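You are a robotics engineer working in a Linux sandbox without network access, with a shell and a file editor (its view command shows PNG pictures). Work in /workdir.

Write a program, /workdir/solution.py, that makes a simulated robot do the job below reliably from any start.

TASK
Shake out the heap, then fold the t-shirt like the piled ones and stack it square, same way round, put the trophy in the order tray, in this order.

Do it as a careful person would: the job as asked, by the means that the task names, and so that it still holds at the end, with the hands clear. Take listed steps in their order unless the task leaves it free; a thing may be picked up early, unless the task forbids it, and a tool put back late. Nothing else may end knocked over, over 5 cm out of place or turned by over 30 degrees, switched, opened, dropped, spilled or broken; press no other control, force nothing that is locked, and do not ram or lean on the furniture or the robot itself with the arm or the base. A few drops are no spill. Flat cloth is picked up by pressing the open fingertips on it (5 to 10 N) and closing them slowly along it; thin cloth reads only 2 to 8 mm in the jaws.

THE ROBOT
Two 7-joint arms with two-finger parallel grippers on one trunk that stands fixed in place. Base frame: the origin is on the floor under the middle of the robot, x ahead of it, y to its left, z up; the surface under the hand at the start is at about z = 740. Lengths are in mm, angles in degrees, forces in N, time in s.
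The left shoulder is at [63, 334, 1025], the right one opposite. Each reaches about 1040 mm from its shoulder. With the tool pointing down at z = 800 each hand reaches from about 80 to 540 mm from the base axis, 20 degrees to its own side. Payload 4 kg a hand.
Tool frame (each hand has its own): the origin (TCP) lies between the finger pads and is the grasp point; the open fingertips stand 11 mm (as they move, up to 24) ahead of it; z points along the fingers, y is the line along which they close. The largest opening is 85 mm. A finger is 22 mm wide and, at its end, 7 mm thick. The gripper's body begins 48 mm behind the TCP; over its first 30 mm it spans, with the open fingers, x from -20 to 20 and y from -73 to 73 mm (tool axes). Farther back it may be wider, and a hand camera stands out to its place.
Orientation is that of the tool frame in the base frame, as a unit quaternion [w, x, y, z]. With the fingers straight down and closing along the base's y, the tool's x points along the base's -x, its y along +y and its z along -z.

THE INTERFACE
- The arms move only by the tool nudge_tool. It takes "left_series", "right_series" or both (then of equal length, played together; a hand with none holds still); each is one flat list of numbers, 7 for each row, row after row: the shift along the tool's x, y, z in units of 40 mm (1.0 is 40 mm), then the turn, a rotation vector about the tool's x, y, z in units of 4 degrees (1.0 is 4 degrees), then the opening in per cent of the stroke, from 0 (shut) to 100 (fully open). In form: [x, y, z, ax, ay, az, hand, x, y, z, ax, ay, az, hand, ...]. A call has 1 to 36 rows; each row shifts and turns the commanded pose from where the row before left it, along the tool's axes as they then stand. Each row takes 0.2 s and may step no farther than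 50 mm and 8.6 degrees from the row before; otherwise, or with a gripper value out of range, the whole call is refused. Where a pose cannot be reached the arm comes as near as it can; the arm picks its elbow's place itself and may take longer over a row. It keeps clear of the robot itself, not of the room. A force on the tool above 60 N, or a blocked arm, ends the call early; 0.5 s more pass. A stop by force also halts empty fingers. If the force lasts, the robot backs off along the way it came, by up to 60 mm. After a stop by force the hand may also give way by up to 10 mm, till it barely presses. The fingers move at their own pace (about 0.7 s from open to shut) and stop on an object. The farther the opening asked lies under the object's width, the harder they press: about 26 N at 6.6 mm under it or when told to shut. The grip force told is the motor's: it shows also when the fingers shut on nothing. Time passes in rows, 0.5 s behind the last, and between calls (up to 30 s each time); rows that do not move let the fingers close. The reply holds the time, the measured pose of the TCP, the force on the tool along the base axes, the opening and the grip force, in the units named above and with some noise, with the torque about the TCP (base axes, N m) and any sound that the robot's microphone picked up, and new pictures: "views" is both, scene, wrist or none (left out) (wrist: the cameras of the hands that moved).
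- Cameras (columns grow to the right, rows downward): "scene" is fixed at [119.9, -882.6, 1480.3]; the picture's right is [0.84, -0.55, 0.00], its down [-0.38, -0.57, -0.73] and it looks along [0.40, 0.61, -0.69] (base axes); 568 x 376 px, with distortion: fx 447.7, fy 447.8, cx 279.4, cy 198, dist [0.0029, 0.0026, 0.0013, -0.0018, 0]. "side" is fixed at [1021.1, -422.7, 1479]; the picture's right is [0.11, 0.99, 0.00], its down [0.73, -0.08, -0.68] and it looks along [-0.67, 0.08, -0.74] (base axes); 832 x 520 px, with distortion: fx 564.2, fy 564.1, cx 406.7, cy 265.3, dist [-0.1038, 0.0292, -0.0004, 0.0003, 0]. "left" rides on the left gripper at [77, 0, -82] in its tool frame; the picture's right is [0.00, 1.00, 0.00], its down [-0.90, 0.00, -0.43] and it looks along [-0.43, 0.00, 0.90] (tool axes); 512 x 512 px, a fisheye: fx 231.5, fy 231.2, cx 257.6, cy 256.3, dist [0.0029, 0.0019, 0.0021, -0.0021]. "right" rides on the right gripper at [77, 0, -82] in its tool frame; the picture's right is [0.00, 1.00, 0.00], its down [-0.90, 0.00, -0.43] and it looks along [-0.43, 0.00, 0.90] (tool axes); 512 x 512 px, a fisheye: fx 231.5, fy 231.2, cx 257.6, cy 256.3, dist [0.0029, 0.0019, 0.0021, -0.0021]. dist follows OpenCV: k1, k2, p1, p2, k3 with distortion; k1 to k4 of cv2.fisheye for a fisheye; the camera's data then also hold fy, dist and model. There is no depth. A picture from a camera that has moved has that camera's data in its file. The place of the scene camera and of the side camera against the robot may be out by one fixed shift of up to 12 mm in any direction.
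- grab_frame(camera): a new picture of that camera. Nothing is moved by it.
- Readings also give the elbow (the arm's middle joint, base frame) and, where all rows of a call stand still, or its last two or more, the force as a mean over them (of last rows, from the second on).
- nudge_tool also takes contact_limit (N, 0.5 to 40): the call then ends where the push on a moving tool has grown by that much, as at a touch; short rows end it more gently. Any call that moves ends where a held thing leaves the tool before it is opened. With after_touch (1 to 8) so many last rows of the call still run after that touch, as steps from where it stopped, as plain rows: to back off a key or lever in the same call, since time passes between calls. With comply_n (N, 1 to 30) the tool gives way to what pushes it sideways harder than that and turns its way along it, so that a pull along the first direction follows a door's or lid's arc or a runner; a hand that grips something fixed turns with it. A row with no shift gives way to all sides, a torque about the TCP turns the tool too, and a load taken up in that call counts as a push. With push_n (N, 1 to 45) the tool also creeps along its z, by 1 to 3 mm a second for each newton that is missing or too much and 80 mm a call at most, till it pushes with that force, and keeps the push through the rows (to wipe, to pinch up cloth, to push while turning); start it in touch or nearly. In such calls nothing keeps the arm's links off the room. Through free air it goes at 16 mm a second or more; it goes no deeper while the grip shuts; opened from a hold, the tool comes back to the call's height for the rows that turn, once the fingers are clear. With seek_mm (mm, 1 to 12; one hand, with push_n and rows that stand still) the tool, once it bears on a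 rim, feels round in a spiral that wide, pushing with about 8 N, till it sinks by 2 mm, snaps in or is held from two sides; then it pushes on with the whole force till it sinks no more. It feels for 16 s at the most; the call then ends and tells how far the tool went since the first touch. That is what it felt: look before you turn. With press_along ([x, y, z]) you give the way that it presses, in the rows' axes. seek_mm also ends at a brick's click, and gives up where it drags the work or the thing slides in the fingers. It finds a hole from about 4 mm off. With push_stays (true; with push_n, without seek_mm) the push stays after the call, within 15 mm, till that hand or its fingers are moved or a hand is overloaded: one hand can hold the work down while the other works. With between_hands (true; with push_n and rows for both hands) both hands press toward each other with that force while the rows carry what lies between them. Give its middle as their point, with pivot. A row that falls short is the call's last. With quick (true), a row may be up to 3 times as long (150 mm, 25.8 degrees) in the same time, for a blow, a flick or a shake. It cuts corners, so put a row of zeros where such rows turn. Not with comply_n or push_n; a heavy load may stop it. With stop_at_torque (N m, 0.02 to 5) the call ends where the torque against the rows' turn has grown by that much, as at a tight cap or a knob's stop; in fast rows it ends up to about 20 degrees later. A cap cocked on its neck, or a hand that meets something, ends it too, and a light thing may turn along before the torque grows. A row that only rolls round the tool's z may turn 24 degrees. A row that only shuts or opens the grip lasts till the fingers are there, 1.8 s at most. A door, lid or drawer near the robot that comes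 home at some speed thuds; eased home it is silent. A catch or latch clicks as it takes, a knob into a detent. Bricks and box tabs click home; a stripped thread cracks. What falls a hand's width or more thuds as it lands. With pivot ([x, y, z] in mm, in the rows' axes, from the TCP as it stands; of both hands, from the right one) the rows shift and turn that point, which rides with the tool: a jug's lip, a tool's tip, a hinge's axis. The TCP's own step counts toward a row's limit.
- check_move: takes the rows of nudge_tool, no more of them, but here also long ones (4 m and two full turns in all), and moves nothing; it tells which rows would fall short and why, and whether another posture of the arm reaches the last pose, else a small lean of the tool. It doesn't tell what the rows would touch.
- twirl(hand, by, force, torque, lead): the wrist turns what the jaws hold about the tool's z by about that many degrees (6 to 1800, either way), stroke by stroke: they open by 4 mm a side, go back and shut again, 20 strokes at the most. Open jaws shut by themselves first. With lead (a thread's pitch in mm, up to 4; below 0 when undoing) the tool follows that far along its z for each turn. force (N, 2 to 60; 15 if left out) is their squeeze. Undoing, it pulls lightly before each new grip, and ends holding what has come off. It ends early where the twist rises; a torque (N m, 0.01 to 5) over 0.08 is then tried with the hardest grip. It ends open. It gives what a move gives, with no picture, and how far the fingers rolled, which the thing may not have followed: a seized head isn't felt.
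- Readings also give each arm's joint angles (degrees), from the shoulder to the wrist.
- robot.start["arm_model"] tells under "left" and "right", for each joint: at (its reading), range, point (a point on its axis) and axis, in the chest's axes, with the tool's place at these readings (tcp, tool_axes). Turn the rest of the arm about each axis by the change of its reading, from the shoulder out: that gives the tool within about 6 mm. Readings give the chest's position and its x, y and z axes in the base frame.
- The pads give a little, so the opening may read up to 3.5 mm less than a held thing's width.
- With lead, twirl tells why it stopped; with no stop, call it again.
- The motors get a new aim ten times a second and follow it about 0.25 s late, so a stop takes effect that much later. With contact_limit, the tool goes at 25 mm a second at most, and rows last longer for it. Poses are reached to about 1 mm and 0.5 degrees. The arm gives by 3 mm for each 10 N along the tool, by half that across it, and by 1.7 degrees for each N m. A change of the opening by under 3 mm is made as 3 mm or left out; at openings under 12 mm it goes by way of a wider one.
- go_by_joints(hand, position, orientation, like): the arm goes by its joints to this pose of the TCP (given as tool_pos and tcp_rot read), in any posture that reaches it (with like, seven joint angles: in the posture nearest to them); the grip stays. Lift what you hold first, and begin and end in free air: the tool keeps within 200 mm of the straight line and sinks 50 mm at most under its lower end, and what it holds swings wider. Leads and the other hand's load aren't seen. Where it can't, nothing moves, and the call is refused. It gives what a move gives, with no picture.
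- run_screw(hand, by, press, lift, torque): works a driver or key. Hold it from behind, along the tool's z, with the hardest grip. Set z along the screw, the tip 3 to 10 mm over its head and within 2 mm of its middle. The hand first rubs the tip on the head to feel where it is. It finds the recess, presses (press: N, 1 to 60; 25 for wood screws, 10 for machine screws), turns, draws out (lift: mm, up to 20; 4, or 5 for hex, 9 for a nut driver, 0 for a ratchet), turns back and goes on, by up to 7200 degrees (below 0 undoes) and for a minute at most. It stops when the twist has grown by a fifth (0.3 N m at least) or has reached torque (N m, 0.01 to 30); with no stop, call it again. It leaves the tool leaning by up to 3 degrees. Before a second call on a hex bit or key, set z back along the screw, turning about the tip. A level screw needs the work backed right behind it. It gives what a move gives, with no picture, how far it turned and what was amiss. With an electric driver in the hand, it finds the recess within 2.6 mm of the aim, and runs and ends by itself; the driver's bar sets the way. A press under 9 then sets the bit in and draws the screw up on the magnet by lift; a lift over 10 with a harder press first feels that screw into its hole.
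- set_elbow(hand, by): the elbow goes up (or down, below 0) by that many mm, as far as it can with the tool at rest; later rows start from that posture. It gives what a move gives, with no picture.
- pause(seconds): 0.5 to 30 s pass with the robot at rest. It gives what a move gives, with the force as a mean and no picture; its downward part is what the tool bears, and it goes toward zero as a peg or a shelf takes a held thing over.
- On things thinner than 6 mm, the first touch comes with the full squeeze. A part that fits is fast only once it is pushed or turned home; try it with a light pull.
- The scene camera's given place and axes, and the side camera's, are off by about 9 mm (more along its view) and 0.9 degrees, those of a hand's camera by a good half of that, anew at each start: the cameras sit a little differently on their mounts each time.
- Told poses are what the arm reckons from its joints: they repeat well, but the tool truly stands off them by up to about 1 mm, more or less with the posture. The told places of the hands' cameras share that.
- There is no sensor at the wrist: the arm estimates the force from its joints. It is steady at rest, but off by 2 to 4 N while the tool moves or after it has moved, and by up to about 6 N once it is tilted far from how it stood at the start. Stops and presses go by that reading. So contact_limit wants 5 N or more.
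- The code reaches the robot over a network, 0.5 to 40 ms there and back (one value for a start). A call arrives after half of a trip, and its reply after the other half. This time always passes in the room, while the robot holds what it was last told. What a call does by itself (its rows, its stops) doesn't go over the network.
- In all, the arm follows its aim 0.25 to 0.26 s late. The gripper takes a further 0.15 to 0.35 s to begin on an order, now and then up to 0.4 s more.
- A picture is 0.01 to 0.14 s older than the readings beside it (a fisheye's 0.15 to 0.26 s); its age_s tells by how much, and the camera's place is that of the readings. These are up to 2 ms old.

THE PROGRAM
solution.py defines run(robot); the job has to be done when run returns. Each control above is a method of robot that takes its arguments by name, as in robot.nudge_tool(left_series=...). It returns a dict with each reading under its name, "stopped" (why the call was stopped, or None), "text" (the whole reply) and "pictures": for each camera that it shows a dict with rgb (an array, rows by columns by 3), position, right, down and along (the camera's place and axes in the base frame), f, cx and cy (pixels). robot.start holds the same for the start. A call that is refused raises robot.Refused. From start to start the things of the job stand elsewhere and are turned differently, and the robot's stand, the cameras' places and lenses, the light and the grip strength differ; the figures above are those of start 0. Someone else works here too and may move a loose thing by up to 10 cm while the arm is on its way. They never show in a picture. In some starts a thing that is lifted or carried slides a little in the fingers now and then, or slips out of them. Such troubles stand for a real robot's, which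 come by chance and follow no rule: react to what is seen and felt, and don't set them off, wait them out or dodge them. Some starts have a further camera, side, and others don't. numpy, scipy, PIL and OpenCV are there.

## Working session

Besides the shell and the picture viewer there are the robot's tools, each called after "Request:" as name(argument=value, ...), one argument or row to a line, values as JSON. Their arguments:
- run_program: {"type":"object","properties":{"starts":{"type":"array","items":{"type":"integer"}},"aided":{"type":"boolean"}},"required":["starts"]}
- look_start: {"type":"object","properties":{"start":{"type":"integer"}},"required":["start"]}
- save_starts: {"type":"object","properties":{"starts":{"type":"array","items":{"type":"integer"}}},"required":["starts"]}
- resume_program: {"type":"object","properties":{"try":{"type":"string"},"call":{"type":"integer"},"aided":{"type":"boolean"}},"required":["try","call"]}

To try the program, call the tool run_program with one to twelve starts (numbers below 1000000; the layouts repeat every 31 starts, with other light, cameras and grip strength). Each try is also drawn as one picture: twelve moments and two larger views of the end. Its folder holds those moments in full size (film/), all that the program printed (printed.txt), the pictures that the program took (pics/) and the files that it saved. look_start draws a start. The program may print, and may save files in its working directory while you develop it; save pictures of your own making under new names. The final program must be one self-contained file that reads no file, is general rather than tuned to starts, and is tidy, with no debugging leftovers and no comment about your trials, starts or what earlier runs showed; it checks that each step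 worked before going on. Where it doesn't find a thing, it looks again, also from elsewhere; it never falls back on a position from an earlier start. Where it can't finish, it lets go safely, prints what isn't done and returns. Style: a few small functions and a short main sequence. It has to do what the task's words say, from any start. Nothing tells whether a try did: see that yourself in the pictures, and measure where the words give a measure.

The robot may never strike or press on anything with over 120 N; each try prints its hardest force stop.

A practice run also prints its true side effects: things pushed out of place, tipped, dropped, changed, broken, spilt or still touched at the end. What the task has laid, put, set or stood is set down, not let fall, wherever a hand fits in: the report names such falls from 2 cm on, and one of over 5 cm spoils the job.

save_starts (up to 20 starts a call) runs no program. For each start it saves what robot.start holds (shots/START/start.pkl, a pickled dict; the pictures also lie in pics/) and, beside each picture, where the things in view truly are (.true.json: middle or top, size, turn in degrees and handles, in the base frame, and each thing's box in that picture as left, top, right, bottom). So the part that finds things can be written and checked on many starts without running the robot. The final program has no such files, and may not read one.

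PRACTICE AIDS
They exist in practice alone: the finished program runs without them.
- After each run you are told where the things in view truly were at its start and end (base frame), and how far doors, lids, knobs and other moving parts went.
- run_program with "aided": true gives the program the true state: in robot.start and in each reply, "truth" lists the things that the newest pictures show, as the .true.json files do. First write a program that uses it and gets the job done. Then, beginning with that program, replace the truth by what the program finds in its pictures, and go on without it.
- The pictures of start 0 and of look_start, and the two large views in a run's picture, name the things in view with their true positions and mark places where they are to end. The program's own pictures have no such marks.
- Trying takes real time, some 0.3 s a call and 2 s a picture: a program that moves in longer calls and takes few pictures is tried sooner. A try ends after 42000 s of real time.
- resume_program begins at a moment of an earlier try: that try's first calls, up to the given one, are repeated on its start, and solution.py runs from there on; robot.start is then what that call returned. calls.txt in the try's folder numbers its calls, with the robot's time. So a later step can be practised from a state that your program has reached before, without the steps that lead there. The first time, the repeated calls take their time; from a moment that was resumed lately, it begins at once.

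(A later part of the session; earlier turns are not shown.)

```bash
cd /workdir; cat > /tmp/summ.py <<'E'
import pickle, json, glob, os
import numpy as np
for s in range(40):
    d=pickle.load(open(f'shots/{s}/start.pkl','rb'))
    th={}
    for f in glob.glob(f'shots/{s}/pics/*.true.json'):
        for t in json.load(open(f))['things']:
            th[(t['name'],tuple(t.get('centre',t.get('top'))))]=t
    print('==',s,list(d['pictures']), d['left_tool_pos'], d['right_tool_pos'], d['chest position'], d['arm_model']['left']['point'][1], d['pictures']['scene']['position'])
    for k,t in sorted(th.items()):
        if 'top' in t: continue
        print('   ',t['name'],t.get('centre'),t.get('size'),t.get('yaw'),t.get('foot_top_z'),t.get('top_z',''),t.get('lies_open',''))
E
python3 /tmp/summ.py
```

```text
== 0 ['scene', 'right', 'left', 'side'] [374.8, -32.9, 1013.9] [407.6, -596.6, 1086.5] [0.1, -0.2, 1024.7] [63.2, 334.3, 0.0] [ 119.9 -882.6 1480.3]
    folded yellow t-shirt [479.0, 208.0, 777.0] [189.0, 229.0, 21.0] -61.0 [767.0, 788.0]  
    folded yellow t-shirt [491.0, 202.0, 756.0] [189.0, 229.0, 21.0] -64.0 [744.0, 768.0]  
    order tray [598.0, -602.0, 755.0] [115.0, 155.0, 30.0] -64.0 [740.0, 770.0]  
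    printed yellow t-shirt [513.0, -181.0, 772.0] None None None 851.0 0.21
    shirt board [486.0, 208.0, 743.0] [220.0, 280.0, 6.0] -62.0 [740.0, 746.0]  
    trophy [333.0, -581.0, 785.0] [44.0, 44.0, 90.0] -84.0 [740.0, 830.0]  
== 1 ['scene', 'right', 'left', 'side'] [444.4, 117.6, 1045.7] [481.0, -315.9, 1019.5] [0.1, 0.1, 1024.8] [60.7, 335.3, 0.0] [ 908.9 -526.3 1711.9]
    folded yellow t-shirt [446.0, 103.0, 777.0] [189.0, 229.0, 21.0] -76.0 [767.0, 788.0]  
    folded yellow t-shirt [459.0, 105.0, 756.0] [189.0, 229.0, 21.0] -78.0 [744.0, 768.0]  
    order tray [572.0, -599.0, 755.0] [115.0, 155.0, 30.0] -90.0 [740.0, 770.0]  
    printed yellow t-shirt [679.0, 358.0, 772.0] None None None 851.0 0.2
    shirt board [453.0, 102.0, 743.0] [220.0, 280.0, 6.0] -77.0 [740.0, 746.0]  
    trophy [411.0, -558.0, 785.0] [44.0, 44.0, 90.0] 170.0 [740.0, 830.0]  
== 2 ['scene', 'right', 'left', 'side'] [375.5, -25.4, 1096.9] [388.4, -578.9, 1006.7] [0.1, -0.1, 1024.7] [64.0, 333.6, 0.0] [ 717.6  194.2 1445. ]
    folded yellow t-shirt [437.0, 174.0, 777.0] [189.0, 229.0, 21.0] -86.0 [767.0, 788.0]  
    folded yellow t-shirt [450.0, 170.0, 756.0] [189.0, 229.0, 21.0] -88.0 [744.0, 768.0]  
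    order tray [501.0, -419.0, 755.0] [115.0, 155.0, 30.0] -96.0 [740.0, 770.0]  
    printed yellow t-shirt [457.0, -99.0, 772.0] None None None 851.0 0.2
    shirt board [444.0, 171.0, 743.0] [220.0, 280.0, 6.0] -87.0 [740.0, 746.0]  
    trophy [320.0, -508.0, 785.0] [44.0, 44.0, 90.0] -67.0 [740.0, 830.0]  
== 3 ['scene', 'right', 'left', 'side'] [375.7, -22.3, 1036.5] [351.4, -543.0, 1107.6] [-0.2, -0.0, 1024.6] [62.9, 334.5, 0.0] [ 845.9  135.4 1462.1]
    folded yellow t-shirt [511.0, 204.0, 777.0] [189.0, 229.0, 21.0] -81.0 [767.0, 788.0]  
    folded yellow t-shirt [525.0, 204.0, 756.0] [189.0, 229.0, 21.0] -84.0 [744.0, 768.0]  
    order tray [592.0, -491.0, 755.0] [115.0, 155.0, 30.0] -104.0 [740.0, 770.0]  
    printed yellow t-shirt [507.0, -99.0, 772.0] None None None 851.0 0.2
    shirt board [519.0, 202.0, 743.0] [220.0, 280.0, 6.0] -82.0 [740.0, 746.0]  
    trophy [354.0, -457.0, 785.0] [44.0, 44.0, 90.0] -16.0 [740.0, 830.0]  
== 4 ['scene', 'right', 'left', 'side'] [375.0, -30.4, 1047.3] [424.1, -428.4, 1091.7] [-0.1, -0.0, 1024.8] [63.0, 334.5, 0.0] [ 839.5   30.1 1496.7]
    order tray [561.0, -417.0, 755.0] [115.0, 155.0, 30.0] -55.0 [740.0, 770.0]  
    printed yellow t-shirt [513.0, -81.0, 772.0] None None None 851.0 0.21
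    trophy [334.0, -435.0, 785.0] [44.0, 44.0, 90.0] 117.0 [740.0, 830.0]  
== 5 ['scene', 'right', 'left', 'side'] [375.0, -33.5, 1096.9] [454.1, -599.8, 1028.1] [0.0, -0.2, 1024.8] [64.1, 333.5, 0.0] [ 889.8 -753.7 1353. ]
    order tray [550.0, -462.0, 755.0] [115.0, 155.0, 30.0] -90.0 [740.0, 770.0]  
    printed yellow t-shirt [463.0, -131.0, 772.0] None None None 851.0 0.21
    trophy [386.0, -457.0, 785.0] [44.0, 44.0, 90.0] 131.0 [740.0, 830.0]  
== 6 ['scene', 'right', 'left', 'side'] [543.2, -9.2, 1069.9] [457.7, -484.2, 1041.3] [0.2, -0.1, 1024.9] [62.6, 334.7, 0.0] [ 856.   -97.  1557.9]
    folded yellow t-shirt [479.0, 150.0, 777.0] [189.0, 229.0, 21.0] -79.0 [767.0, 788.0]  
    folded yellow t-shirt [493.0, 151.0, 756.0] [189.0, 229.0, 21.0] -81.0 [744.0, 768.0]  
    order tray [585.0, -537.0, 755.0] [115.0, 155.0, 30.0] -66.0 [740.0, 770.0]  
    printed yellow t-shirt [513.0, -181.0, 772.0] None None None 851.0 0.21
    shirt board [486.0, 148.0, 743.0] [220.0, 280.0, 6.0] -80.0 [740.0, 746.0]  
    trophy [370.0, -516.0, 785.0] [44.0, 44.0, 90.0] -170.0 [740.0, 830.0]  
== 7 ['scene', 'right', 'left', 'side'] [375.9, -10.2, 1015.8] [456.8, -597.9, 1025.1] [-0.1, -0.0, 1024.7] [63.0, 334.5, 0.0] [ 694.8  321.7 1387.9]
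    folded yellow t-shirt [442.0, 338.0, 777.0] [189.0, 229.0, 21.0] -90.0 [767.0, 788.0]  
    folded yellow t-shirt [452.0, 329.0, 756.0] [189.0, 229.0, 21.0] -93.0 [744.0, 768.0]  
    order tray [626.0, -502.0, 755.0] [115.0, 155.0, 30.0] -115.0 [740.0, 770.0]  
    printed yellow t-shirt [507.0, -99.0, 772.0] None None None 851.0 0.2
    shirt board [448.0, 335.0, 743.0] [220.0, 280.0, 6.0] -91.0 [740.0, 746.0]  
    trophy [334.0, -432.0, 785.0] [44.0, 44.0, 90.0] -94.0 [740.0, 830.0]  
== 8 ['scene', 'right', 'left', 'side'] [376.8, -15.2, 1017.8] [390.9, -592.9, 1078.6] [0.1, 0.0, 1024.8] [63.0, 334.5, 0.0] [ 897.5  223.9 1308. ]
    folded yellow t-shirt [449.0, 201.0, 777.0] [189.0, 229.0, 21.0] -102.0 [767.0, 788.0]  
    folded yellow t-shirt [456.0, 188.0, 756.0] [189.0, 229.0, 21.0] -105.0 [744.0, 768.0]  
    order tray [611.0, -518.0, 755.0] [115.0, 155.0, 30.0] -66.0 [740.0, 770.0]  
    printed yellow t-shirt [507.0, -199.0, 772.0] None None None 851.0 0.2
    shirt board [455.0, 196.0, 743.0] [220.0, 280.0, 6.0] -103.0 [740.0, 746.0]  
    trophy [444.0, -542.0, 785.0] [44.0, 44.0, 90.0] 33.0 [740.0, 830.0]  
== 9 ['scene', 'right', 'left', 'side'] [376.2, -7.4, 1020.7] [411.5, -473.5, 1090.0] [0.0, -0.1, 1024.8] [62.9, 334.5, 0.0] [ 845.2  -29.6 1542.9]
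    folded yellow t-shirt [503.0, 302.0, 777.0] [189.0, 229.0, 21.0] -108.0 [767.0, 788.0]  
    folded yellow t-shirt [509.0, 292.0, 756.0] [189.0, 229.0, 21.0] -111.0 [744.0, 768.0]  
    order tray [598.0, -396.0, 755.0] [115.0, 155.0, 30.0] -65.0 [740.0, 770.0]  
    printed yellow t-shirt [513.0, -81.0, 772.0] None None None 851.0 0.21
    shirt board [508.0, 296.0, 743.0] [220.0, 280.0, 6.0] -109.0 [740.0, 746.0]  
    trophy [407.0, -467.0, 785.0] [44.0, 44.0, 90.0] -116.0 [740.0, 830.0]  
== 10 ['scene', 'right', 'left', 'side'] [542.7, -28.3, 1066.7] [453.2, -433.5, 1080.3] [0.2, -0.1, 1024.7] [62.8, 334.6, 0.0] [ 805.5  212.5 1432.1]
    order tray [612.0, -432.0, 755.0] [115.0, 155.0, 30.0] 178.0 [740.0, 770.0]  
    printed yellow t-shirt [607.0, -99.0, 772.0] None None None 851.0 0.2
    trophy [475.0, -418.0, 785.0] [44.0, 44.0, 90.0] 2.0 [740.0, 830.0]  
== 11 ['scene', 'right', 'left', 'side'] [376.2, -2.1, 1008.7] [389.5, -424.7, 1054.4] [-0.1, -0.0, 1025.0] [63.7, 333.9, 0.0] [ 725.7 -764.2 1440.9]
    folded yellow t-shirt [462.0, 208.0, 777.0] [189.0, 229.0, 21.0] -95.0 [767.0, 788.0]  
    folded yellow t-shirt [471.0, 195.0, 756.0] [189.0, 229.0, 21.0] -97.0 [744.0, 768.0]  
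    order tray [492.0, -503.0, 755.0] [115.0, 155.0, 30.0] -22.0 [740.0, 770.0]  
    printed yellow t-shirt [513.0, -131.0, 772.0] None None None 851.0 0.21
    shirt board [468.0, 204.0, 743.0] [220.0, 280.0, 6.0] -96.0 [740.0, 746.0]  
    trophy [346.0, -474.0, 785.0] [44.0, 44.0, 90.0] -96.0 [740.0, 830.0]  
== 12 ['scene', 'right', 'left', 'side'] [480.4, 254.6, 1073.3] [450.5, -92.4, 1109.4] [0.0, 0.0, 1024.9] [57.2, 334.6, 0.0] [ 967.2 -545.6 1521.3]
    folded yellow t-shirt [494.0, 280.0, 777.0] [189.0, 229.0, 21.0] -86.0 [767.0, 788.0]  
    folded yellow t-shirt [507.0, 275.0, 756.0] [189.0, 229.0, 21.0] -88.0 [744.0, 768.0]  
    printed yellow t-shirt [724.0, 499.0, 772.0] None None None 851.0 0.21
    shirt board [501.0, 277.0, 743.0] [220.0, 280.0, 6.0] -87.0 [740.0, 746.0]  
    trophy [366.0, -395.0, 785.0] [44.0, 44.0, 90.0] -36.0 [740.0, 830.0]  
== 13 ['scene', 'right', 'left', 'side'] [375.6, -22.0, 1050.4] [428.5, -564.1, 1065.3] [-0.2, 0.1, 1024.8] [64.2, 333.3, 0.0] [ 886.2  142.  1371.4]
    folded yellow t-shirt [448.0, 181.0, 777.0] [189.0, 229.0, 21.0] -103.0 [767.0, 788.0]  
    folded yellow t-shirt [456.0, 168.0, 756.0] [189.0, 229.0, 21.0] -105.0 [744.0, 768.0]  
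    order tray [557.0, -493.0, 755.0] [115.0, 155.0, 30.0] -109.0 [740.0, 770.0]  
    printed yellow t-shirt [507.0, -149.0, 772.0] None None None 851.0 0.2
    shirt board [454.0, 176.0, 743.0] [220.0, 280.0, 6.0] -104.0 [740.0, 746.0]  
    trophy [416.0, -472.0, 785.0] [44.0, 44.0, 90.0] -49.0 [740.0, 830.0]  
== 14 ['scene', 'right', 'left', 'side'] [376.3, 10.0, 1109.6] [461.8, -508.2, 1077.3] [0.2, -0.0, 1024.8] [64.2, 333.4, 0.0] [1116.5  -70.7 1349.8]
    order tray [679.0, -368.0, 755.0] [115.0, 155.0, 30.0] -118.0 [740.0, 770.0]  
    printed yellow t-shirt [557.0, -49.0, 772.0] None None None 851.0 0.2
    trophy [418.0, -440.0, 785.0] [44.0, 44.0, 90.0] 142.0 [740.0, 830.0]  
== 15 ['scene', 'right', 'left', 'side'] [503.6, 204.8, 1039.3] [438.8, -137.1, 1100.3] [-0.0, -0.1, 1024.7] [59.2, 335.3, 0.0] [ 690.8  501.6 1734.6]
    folded yellow t-shirt [519.0, 175.0, 777.0] [189.0, 229.0, 21.0] -91.0 [767.0, 788.0]  
    folded yellow t-shirt [530.0, 165.0, 756.0] [189.0, 229.0, 21.0] -93.0 [744.0, 768.0]  
    printed yellow t-shirt [738.0, 430.0, 772.0] None None None 851.0 0.21
    shirt board [526.0, 172.0, 743.0] [220.0, 280.0, 6.0] -92.0 [740.0, 746.0]  
    trophy [427.0, -486.0, 785.0] [44.0, 44.0, 90.0] -155.0 [740.0, 830.0]  
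== 16 ['scene', 'right', 'left', 'side'] [454.8, -67.0, 1086.5] [443.6, -568.8, 1079.6] [0.1, 0.1, 1024.8] [64.1, 333.5, 0.0] [1073.9 -342.7 1378.1]
    folded yellow t-shirt [505.0, 162.0, 777.0] [189.0, 229.0, 21.0] -95.0 [767.0, 788.0]  
    folded yellow t-shirt [514.0, 149.0, 756.0] [189.0, 229.0, 21.0] -98.0 [744.0, 768.0]  
    order tray [604.0, -468.0, 755.0] [115.0, 155.0, 30.0] -66.0 [740.0, 770.0]  
    printed yellow t-shirt [557.0, -149.0, 772.0] None None None 851.0 0.2
    shirt board [511.0, 158.0, 743.0] [220.0, 280.0, 6.0] -97.0 [740.0, 746.0]  
    trophy [444.0, -519.0, 785.0] [44.0, 44.0, 90.0] 162.0 [740.0, 830.0]  
== 17 ['scene', 'right', 'left', 'side'] [453.7, -74.7, 1083.1] [409.7, -429.9, 1084.2] [0.1, -0.0, 1024.8] [64.1, 333.5, 0.0] [1369.3 -384.9 1655.5]
    order tray [679.0, -524.0, 755.0] [115.0, 155.0, 30.0] -80.0 [740.0, 770.0]  
    printed yellow t-shirt [557.0, -149.0, 772.0] None None None 851.0 0.2
    trophy [401.0, -468.0, 785.0] [44.0, 44.0, 90.0] 12.0 [740.0, 830.0]  
== 18 ['scene', 'right', 'left', 'side'] [375.6, -18.2, 1003.1] [485.3, -447.7, 1074.7] [-0.2, -0.0, 1024.8] [63.9, 333.8, 0.0] [ 905.6  -19.3 1543.5]
    folded yellow t-shirt [475.0, 236.0, 777.0] [189.0, 229.0, 21.0] -74.0 [767.0, 788.0]  
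    folded yellow t-shirt [488.0, 237.0, 756.0] [189.0, 229.0, 21.0] -77.0 [744.0, 768.0]  
    order tray [614.0, -374.0, 755.0] [115.0, 155.0, 30.0] -89.0 [740.0, 770.0]  
    printed yellow t-shirt [513.0, -31.0, 772.0] None None None 851.0 0.21
    shirt board [482.0, 235.0, 743.0] [220.0, 280.0, 6.0] -75.0 [740.0, 746.0]  
    trophy [463.0, -437.0, 785.0] [44.0, 44.0, 90.0] -3.0 [740.0, 830.0]  
== 19 ['scene', 'right', 'left', 'side'] [452.1, -84.4, 1079.7] [379.3, -545.6, 1031.1] [-0.0, 0.0, 1024.8] [64.1, 333.4, 0.0] [1104.8  259.6 1655.5]
    order tray [584.0, -455.0, 755.0] [115.0, 155.0, 30.0] -81.0 [740.0, 770.0]  
    printed yellow t-shirt [513.0, -81.0, 772.0] None None None 851.0 0.21
    trophy [364.0, -487.0, 785.0] [44.0, 44.0, 90.0] -169.0 [740.0, 830.0]  
== 20 ['scene', 'right', 'left', 'side'] [542.2, -43.2, 1081.8] [445.9, -571.5, 1086.3] [0.3, -0.1, 1024.9] [63.0, 334.5, 0.0] [ 956.  -655.5 1361.1]
    folded yellow t-shirt [508.0, 253.0, 777.0] [189.0, 229.0, 21.0] -94.0 [767.0, 788.0]  
    folded yellow t-shirt [518.0, 240.0, 756.0] [189.0, 229.0, 21.0] -97.0 [744.0, 768.0]  
    order tray [574.0, -487.0, 755.0] [115.0, 155.0, 30.0] -119.0 [740.0, 770.0]  
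    printed yellow t-shirt [513.0, -131.0, 772.0] None None None 851.0 0.21
    shirt board [515.0, 249.0, 743.0] [220.0, 280.0, 6.0] -96.0 [740.0, 746.0]  
    trophy [380.0, -567.0, 785.0] [44.0, 44.0, 90.0] 168.0 [740.0, 830.0]  
== 21 ['scene', 'right', 'left', 'side'] [374.5, -34.8, 1020.2] [496.7, -537.6, 1015.9] [-0.0, 0.2, 1024.8] [63.2, 334.3, 0.0] [ 918.3   -7.2 1466.7]
    folded yellow t-shirt [460.0, 147.0, 777.0] [189.0, 229.0, 21.0] -97.0 [767.0, 788.0]  
    folded yellow t-shirt [469.0, 131.0, 756.0] [189.0, 229.0, 21.0] -100.0 [744.0, 768.0]  
    order tray [573.0, -462.0, 755.0] [115.0, 155.0, 30.0] -90.0 [740.0, 770.0]  
    printed yellow t-shirt [463.0, -131.0, 772.0] None None None 851.0 0.21
    shirt board [467.0, 142.0, 743.0] [220.0, 280.0, 6.0] -99.0 [740.0, 746.0]  
    trophy [400.0, -490.0, 785.0] [44.0, 44.0, 90.0] 30.0 [740.0, 830.0]  
== 22 ['scene', 'right', 'left', 'side'] [543.5, 0.1, 1079.4] [433.7, -473.5, 1102.7] [-0.1, -0.0, 1024.8] [62.8, 334.6, 0.0] [  91.4 -790.  1394.3]
    folded yellow t-shirt [507.0, 269.0, 777.0] [189.0, 229.0, 21.0] -72.0 [767.0, 788.0]  
    folded yellow t-shirt [520.0, 269.0, 756.0] [189.0, 229.0, 21.0] -75.0 [744.0, 768.0]  
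    order tray [566.0, -454.0, 755.0] [115.0, 155.0, 30.0] 153.0 [740.0, 770.0]  
    printed yellow t-shirt [557.0, -149.0, 772.0] None None None 851.0 0.2
    shirt board [515.0, 268.0, 743.0] [220.0, 280.0, 6.0] -74.0 [740.0, 746.0]  
    trophy [391.0, -445.0, 785.0] [44.0, 44.0, 90.0] -140.0 [740.0, 830.0]  
== 23 ['scene', 'right', 'left', 'side'] [373.3, -45.5, 1029.4] [403.9, -479.7, 1091.8] [-0.0, 0.0, 1024.7] [64.3, 333.3, 0.0] [ 966.3  -90.5 1444. ]
    folded yellow t-shirt [481.0, 242.0, 777.0] [189.0, 229.0, 21.0] -75.0 [767.0, 788.0]  
    folded yellow t-shirt [494.0, 243.0, 756.0] [189.0, 229.0, 21.0] -77.0 [744.0, 768.0]  
    order tray [545.0, -358.0, 755.0] [115.0, 155.0, 30.0] -75.0 [740.0, 770.0]  
    printed yellow t-shirt [457.0, -49.0, 772.0] None None None 851.0 0.2
    shirt board [488.0, 240.0, 743.0] [220.0, 280.0, 6.0] -76.0 [740.0, 746.0]  
    trophy [390.0, -393.0, 785.0] [44.0, 44.0, 90.0] -161.0 [740.0, 830.0]  
== 24 ['scene', 'right', 'left', 'side'] [376.2, -4.7, 1037.2] [163.6, -658.1, 1083.2] [-0.2, -0.1, 1024.8] [63.8, 333.8, 0.0] [ 639.4 -913.5 1542.9]
    folded yellow t-shirt [517.0, 201.0, 777.0] [189.0, 229.0, 21.0] -78.0 [767.0, 788.0]  
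    folded yellow t-shirt [531.0, 202.0, 756.0] [189.0, 229.0, 21.0] -80.0 [744.0, 768.0]  
    printed yellow t-shirt [507.0, -199.0, 772.0] None None None 851.0 0.2
    shirt board [525.0, 199.0, 743.0] [220.0, 280.0, 6.0] -79.0 [740.0, 746.0]  
    trophy [424.0, -543.0, 785.0] [44.0, 44.0, 90.0] 78.0 [740.0, 830.0]  
== 25 ['scene', 'right', 'left', 'side'] [375.9, -18.5, 1025.7] [398.6, -588.0, 1065.6] [0.1, 0.1, 1024.7] [63.9, 333.7, 0.0] [ 773.8  385.7 1734.2]
    folded yellow t-shirt [469.0, 256.0, 777.0] [189.0, 229.0, 21.0] -100.0 [767.0, 788.0]  
    folded yellow t-shirt [477.0, 242.0, 756.0] [189.0, 229.0, 21.0] -103.0 [744.0, 768.0]  
    order tray [576.0, -482.0, 755.0] [115.0, 155.0, 30.0] -90.0 [740.0, 770.0]  
    printed yellow t-shirt [507.0, -149.0, 772.0] None None None 851.0 0.2
    shirt board [475.0, 252.0, 743.0] [220.0, 280.0, 6.0] -102.0 [740.0, 746.0]  
    trophy [356.0, -535.0, 785.0] [44.0, 44.0, 90.0] -177.0 [740.0, 830.0]  
== 26 ['scene', 'right', 'left', 'side'] [542.3, -39.3, 1069.2] [456.5, -479.1, 1036.4] [0.1, 0.0, 1024.7] [62.9, 334.5, 0.0] [ 963.4   91.8 1320.7]
    folded yellow t-shirt [467.0, 272.0, 777.0] [189.0, 229.0, 21.0] -77.0 [767.0, 788.0]  
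    folded yellow t-shirt [480.0, 273.0, 756.0] [189.0, 229.0, 21.0] -80.0 [744.0, 768.0]  
    order tray [571.0, -464.0, 755.0] [115.0, 155.0, 30.0] -104.0 [740.0, 770.0]  
    printed yellow t-shirt [513.0, -131.0, 772.0] None None None 851.0 0.21
    trophy [394.0, -521.0, 785.0] [44.0, 44.0, 90.0] 13.0 [740.0, 830.0]  
== 27 ['scene', 'right', 'left', 'side'] [454.8, -63.8, 1112.1] [455.1, -599.5, 1030.1] [0.0, -0.0, 1024.8] [63.9, 333.7, 0.0] [ 845.2 -186.2 1572.1]
    order tray [552.0, -419.0, 755.0] [115.0, 155.0, 30.0] -81.0 [740.0, 770.0]  
    printed yellow t-shirt [513.0, -81.0, 772.0] None None None 851.0 0.21
    trophy [365.0, -468.0, 785.0] [44.0, 44.0, 90.0] 145.0 [740.0, 830.0]  
== 28 ['scene', 'right', 'left', 'side'] [543.3, -10.7, 1083.3] [401.4, -481.8, 1094.0] [0.2, 0.1, 1025.1] [62.9, 334.5, 0.0] [ 985.3 -521.3 1447.3]
    folded yellow t-shirt [433.0, 203.0, 777.0] [189.0, 229.0, 21.0] -87.0 [767.0, 788.0]  
    folded yellow t-shirt [445.0, 197.0, 756.0] [189.0, 229.0, 21.0] -90.0 [744.0, 768.0]  
    order tray [630.0, -412.0, 755.0] [115.0, 155.0, 30.0] -124.0 [740.0, 770.0]  
    printed yellow t-shirt [513.0, -81.0, 772.0] None None None 851.0 0.21
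    shirt board [440.0, 200.0, 743.0] [220.0, 280.0, 6.0] -89.0 [740.0, 746.0]  
    trophy [454.0, -440.0, 785.0] [44.0, 44.0, 90.0] -33.0 [740.0, 830.0]  
== 29 ['scene', 'right', 'left', 'side'] [455.3, -63.2, 1088.0] [344.1, -500.2, 1094.4] [-0.0, -0.0, 1024.7] [64.3, 333.3, 0.0] [1376.4 -297.3 1542.5]
    order tray [617.0, -442.0, 755.0] [115.0, 155.0, 30.0] -85.0 [740.0, 770.0]  
    printed yellow t-shirt [507.0, -99.0, 772.0] None None None 851.0 0.2
    trophy [337.0, -498.0, 785.0] [44.0, 44.0, 90.0] 25.0 [740.0, 830.0]  
== 30 ['scene', 'right', 'left', 'side'] [425.1, 174.9, 1092.4] [474.9, -263.6, 1040.6] [0.1, -0.1, 1024.9] [59.9, 335.4, 0.0] [1209.7  -86.7 1455.8]
    folded yellow t-shirt [403.0, 168.0, 777.0] [189.0, 229.0, 21.0] -95.0 [767.0, 788.0]  
    folded yellow t-shirt [412.0, 154.0, 756.0] [189.0, 229.0, 21.0] -98.0 [744.0, 768.0]  
    order tray [566.0, -497.0, 755.0] [115.0, 155.0, 30.0] -116.0 [740.0, 770.0]  
    printed yellow t-shirt [568.0, 416.0, 772.0] None None None 851.0 0.21
    shirt board [409.0, 164.0, 743.0] [220.0, 280.0, 6.0] -97.0 [740.0, 746.0]  
    trophy [307.0, -450.0, 785.0] [44.0, 44.0, 90.0] -153.0 [740.0, 830.0]  
== 31 ['scene', 'right', 'left', 'side'] [452.1, -81.2, 1048.9] [448.3, -542.5, 1059.2] [-0.1, 0.1, 1024.6] [64.2, 333.4, 0.0] [ 113.8 -963.6 1383.7]
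    folded yellow t-shirt [479.0, 208.0, 777.0] [189.0, 229.0, 21.0] -61.0 [767.0, 788.0]  
    folded yellow t-shirt [491.0, 202.0, 756.0] [189.0, 229.0, 21.0] -64.0 [744.0, 768.0]  
    order tray [598.0, -602.0, 755.0] [115.0, 155.0, 30.0] -64.0 [740.0, 770.0]  
    printed yellow t-shirt [513.0, -181.0, 772.0] None None None 851.0 0.21
    shirt board [486.0, 208.0, 743.0] [220.0, 280.0, 6.0] -62.0 [740.0, 746.0]  
    trophy [333.0, -581.0, 785.0] [44.0, 44.0, 90.0] -84.0 [740.0, 830.0]  
== 32 ['scene', 'right', 'left', 'side'] [523.3, 144.6, 1025.3] [497.2, -382.3, 1048.3] [0.1, -0.2, 1025.0] [60.0, 335.4, 0.0] [ 601.7 -686.3 1738.8]
    folded yellow t-shirt [446.0, 103.0, 777.0] [189.0, 229.0, 21.0] -76.0 [767.0, 788.0]  
    folded yellow t-shirt [459.0, 105.0, 756.0] [189.0, 229.0, 21.0] -78.0 [744.0, 768.0]  
    order tray [572.0, -599.0, 755.0] [115.0, 155.0, 30.0] -90.0 [740.0, 770.0]  
    printed yellow t-shirt [679.0, 358.0, 772.0] None None None 851.0 0.2
    shirt board [453.0, 102.0, 743.0] [220.0, 280.0, 6.0] -77.0 [740.0, 746.0]  
    trophy [411.0, -558.0, 785.0] [44.0, 44.0, 90.0] 170.0 [740.0, 830.0]  
== 33 ['scene', 'right', 'left', 'side'] [454.1, -68.8, 1083.6] [505.0, -558.6, 1006.3] [-0.1, -0.0, 1024.8] [64.1, 333.5, 0.0] [ 949.2 -292.7 1419.3]
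    folded yellow t-shirt [437.0, 174.0, 777.0] [189.0, 229.0, 21.0] -86.0 [767.0, 788.0]  
    folded yellow t-shirt [450.0, 170.0, 756.0] [189.0, 229.0, 21.0] -88.0 [744.0, 768.0]  
    order tray [501.0, -419.0, 755.0] [115.0, 155.0, 30.0] -96.0 [740.0, 770.0]  
    printed yellow t-shirt [457.0, -99.0, 772.0] None None None 851.0 0.2
    shirt board [444.0, 171.0, 743.0] [220.0, 280.0, 6.0] -87.0 [740.0, 746.0]  
    trophy [320.0, -508.0, 785.0] [44.0, 44.0, 90.0] -67.0 [740.0, 830.0]  
== 34 ['scene', 'right', 'left', 'side'] [453.9, -72.5, 1066.9] [402.9, -613.5, 1020.9] [-0.1, -0.1, 1024.8] [64.1, 333.5, 0.0] [ 924.3  -16.8 1478.4]
    folded yellow t-shirt [511.0, 204.0, 777.0] [189.0, 229.0, 21.0] -81.0 [767.0, 788.0]  
    folded yellow t-shirt [525.0, 204.0, 756.0] [189.0, 229.0, 21.0] -84.0 [744.0, 768.0]  
    order tray [592.0, -491.0, 755.0] [115.0, 155.0, 30.0] -104.0 [740.0, 770.0]  
    printed yellow t-shirt [507.0, -99.0, 772.0] None None None 851.0 0.2
    shirt board [519.0, 202.0, 743.0] [220.0, 280.0, 6.0] -82.0 [740.0, 746.0]  
    trophy [354.0, -457.0, 785.0] [44.0, 44.0, 90.0] -16.0 [740.0, 830.0]  
== 35 ['scene', 'right', 'left', 'side'] [375.7, -13.2, 1005.6] [464.9, -592.3, 1051.6] [-0.2, 0.0, 1024.9] [63.1, 334.4, 0.0] [ 889.9 -622.2 1421.4]
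    folded yellow t-shirt [530.0, 307.0, 777.0] [189.0, 229.0, 21.0] -115.0 [767.0, 788.0]  
    folded yellow t-shirt [535.0, 301.0, 756.0] [189.0, 229.0, 21.0] -118.0 [744.0, 768.0]  
    order tray [561.0, -417.0, 755.0] [115.0, 155.0, 30.0] -55.0 [740.0, 770.0]  
    printed yellow t-shirt [513.0, -81.0, 772.0] None None None 851.0 0.21
    shirt board [535.0, 301.0, 743.0] [220.0, 280.0, 6.0] -117.0 [740.0, 746.0]  
    trophy [334.0, -435.0, 785.0] [44.0, 44.0, 90.0] 117.0 [740.0, 830.0]  
== 36 ['scene', 'right', 'left', 'side'] [455.6, -62.1, 1111.8] [522.3, -541.6, 1026.7] [-0.1, 0.0, 1024.7] [64.0, 333.6, 0.0] [ 772.6   87.6 1502.8]
    order tray [550.0, -462.0, 755.0] [115.0, 155.0, 30.0] -90.0 [740.0, 770.0]  
    printed yellow t-shirt [463.0, -131.0, 772.0] None None None 851.0 0.21
    trophy [386.0, -457.0, 785.0] [44.0, 44.0, 90.0] 131.0 [740.0, 830.0]  
== 37 ['scene', 'right', 'left', 'side'] [373.9, -42.5, 1009.1] [506.0, -556.9, 1010.8] [-0.0, -0.1, 1024.9] [63.3, 334.2, 0.0] [1089.9 -474.8 1312.3]
    folded yellow t-shirt [479.0, 150.0, 777.0] [189.0, 229.0, 21.0] -79.0 [767.0, 788.0]  
    folded yellow t-shirt [493.0, 151.0, 756.0] [189.0, 229.0, 21.0] -81.0 [744.0, 768.0]  
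    order tray [585.0, -537.0, 755.0] [115.0, 155.0, 30.0] -66.0 [740.0, 770.0]  
    printed yellow t-shirt [513.0, -181.0, 772.0] None None None 851.0 0.21
    shirt board [486.0, 148.0, 743.0] [220.0, 280.0, 6.0] -80.0 [740.0, 746.0]  
    trophy [370.0, -516.0, 785.0] [44.0, 44.0, 90.0] -170.0 [740.0, 830.0]  
== 38 ['scene', 'right', 'left', 'side'] [543.4, -0.7, 1068.0] [429.4, -597.9, 1075.8] [0.1, 0.1, 1024.7] [62.7, 334.6, 0.0] [ 109.  -905.5 1334.1]
    order tray [626.0, -502.0, 755.0] [115.0, 155.0, 30.0] -115.0 [740.0, 770.0]  
    printed yellow t-shirt [507.0, -99.0, 772.0] None None None 851.0 0.2
    trophy [334.0, -432.0, 785.0] [44.0, 44.0, 90.0] -94.0 [740.0, 830.0]  
== 39 ['scene', 'right', 'left', 'side'] [454.4, -71.0, 1109.5] [458.2, -581.8, 1053.4] [-0.0, 0.1, 1024.7] [63.9, 333.7, 0.0] [ 932.5 -153.9 1533.2]
    folded yellow t-shirt [449.0, 201.0, 777.0] [189.0, 229.0, 21.0] -102.0 [767.0, 788.0]  
    folded yellow t-shirt [456.0, 188.0, 756.0] [189.0, 229.0, 21.0] -105.0 [744.0, 768.0]  
    order tray [611.0, -518.0, 755.0] [115.0, 155.0, 30.0] -66.0 [740.0, 770.0]  
    printed yellow t-shirt [507.0, -199.0, 772.0] None None None 851.0 0.2
    trophy [444.0, -542.0, 785.0] [44.0, 44.0, 90.0] 33.0 [740.0, 830.0]  
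```

```bash
cd /workdir; mkdir -p tmp; cat > tmp/mont.py <<'E'
import sys, cv2, numpy as np
def mont(ims, cols, w=None, labels=None):
    out=[]
    w=w or ims[0].shape[1]
    ims=[cv2.resize(i,(w,int(i.shape[0]*w/i.shape[1])),interpolation=cv2.INTER_AREA if i.shape[1]>w else cv2.INTER_CUBIC) for i in ims]
    h=max(i.shape[0] for i in ims)
    rows=(len(ims)+cols-1)//cols
    M=np.zeros((rows*h,cols*w,3),np.uint8)
    for k,i in enumerate(ims):
        if i.ndim==2: i=cv2.cvtColor(i,cv2.COLOR_GRAY2BGR)
        r,c=divmod(k,cols)
        M[r*h:r*h+i.shape[0],c*w:(c+1)*w]=i
        if labels: cv2.putText(M,str(labels[k]),(c*w+4,r*h+16),0,0.5,(0,0,255),2)
    return M
if __name__=='__main__':
    import os
    out=sys.argv[1]; cols=int(sys.argv[2]); w=int(sys.argv[3]); fs=sys.argv[4:]
    cv2.imwrite(out,mont([cv2.imread(f) for f in fs],cols,w,['/'.join(f.replace('/pics','').split('/')[-2:])[:-4] for f in fs]))
E
python3 tmp/mont.py tmp/a.jpg 4 480 $(for i in $(seq 1 20); do echo shots/$i/pics/000_side.png; done)
python3 tmp/mont.py tmp/b.jpg 4 480 $(for i in $(seq 1 20); do echo shots/$i/pics/000_scene.png; done)
python3 tmp/mont.py tmp/c.jpg 5 400 $(for i in $(seq 1 20); do echo shots/$i/pics/000_left.png; done)
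```

```text
(no output)
```

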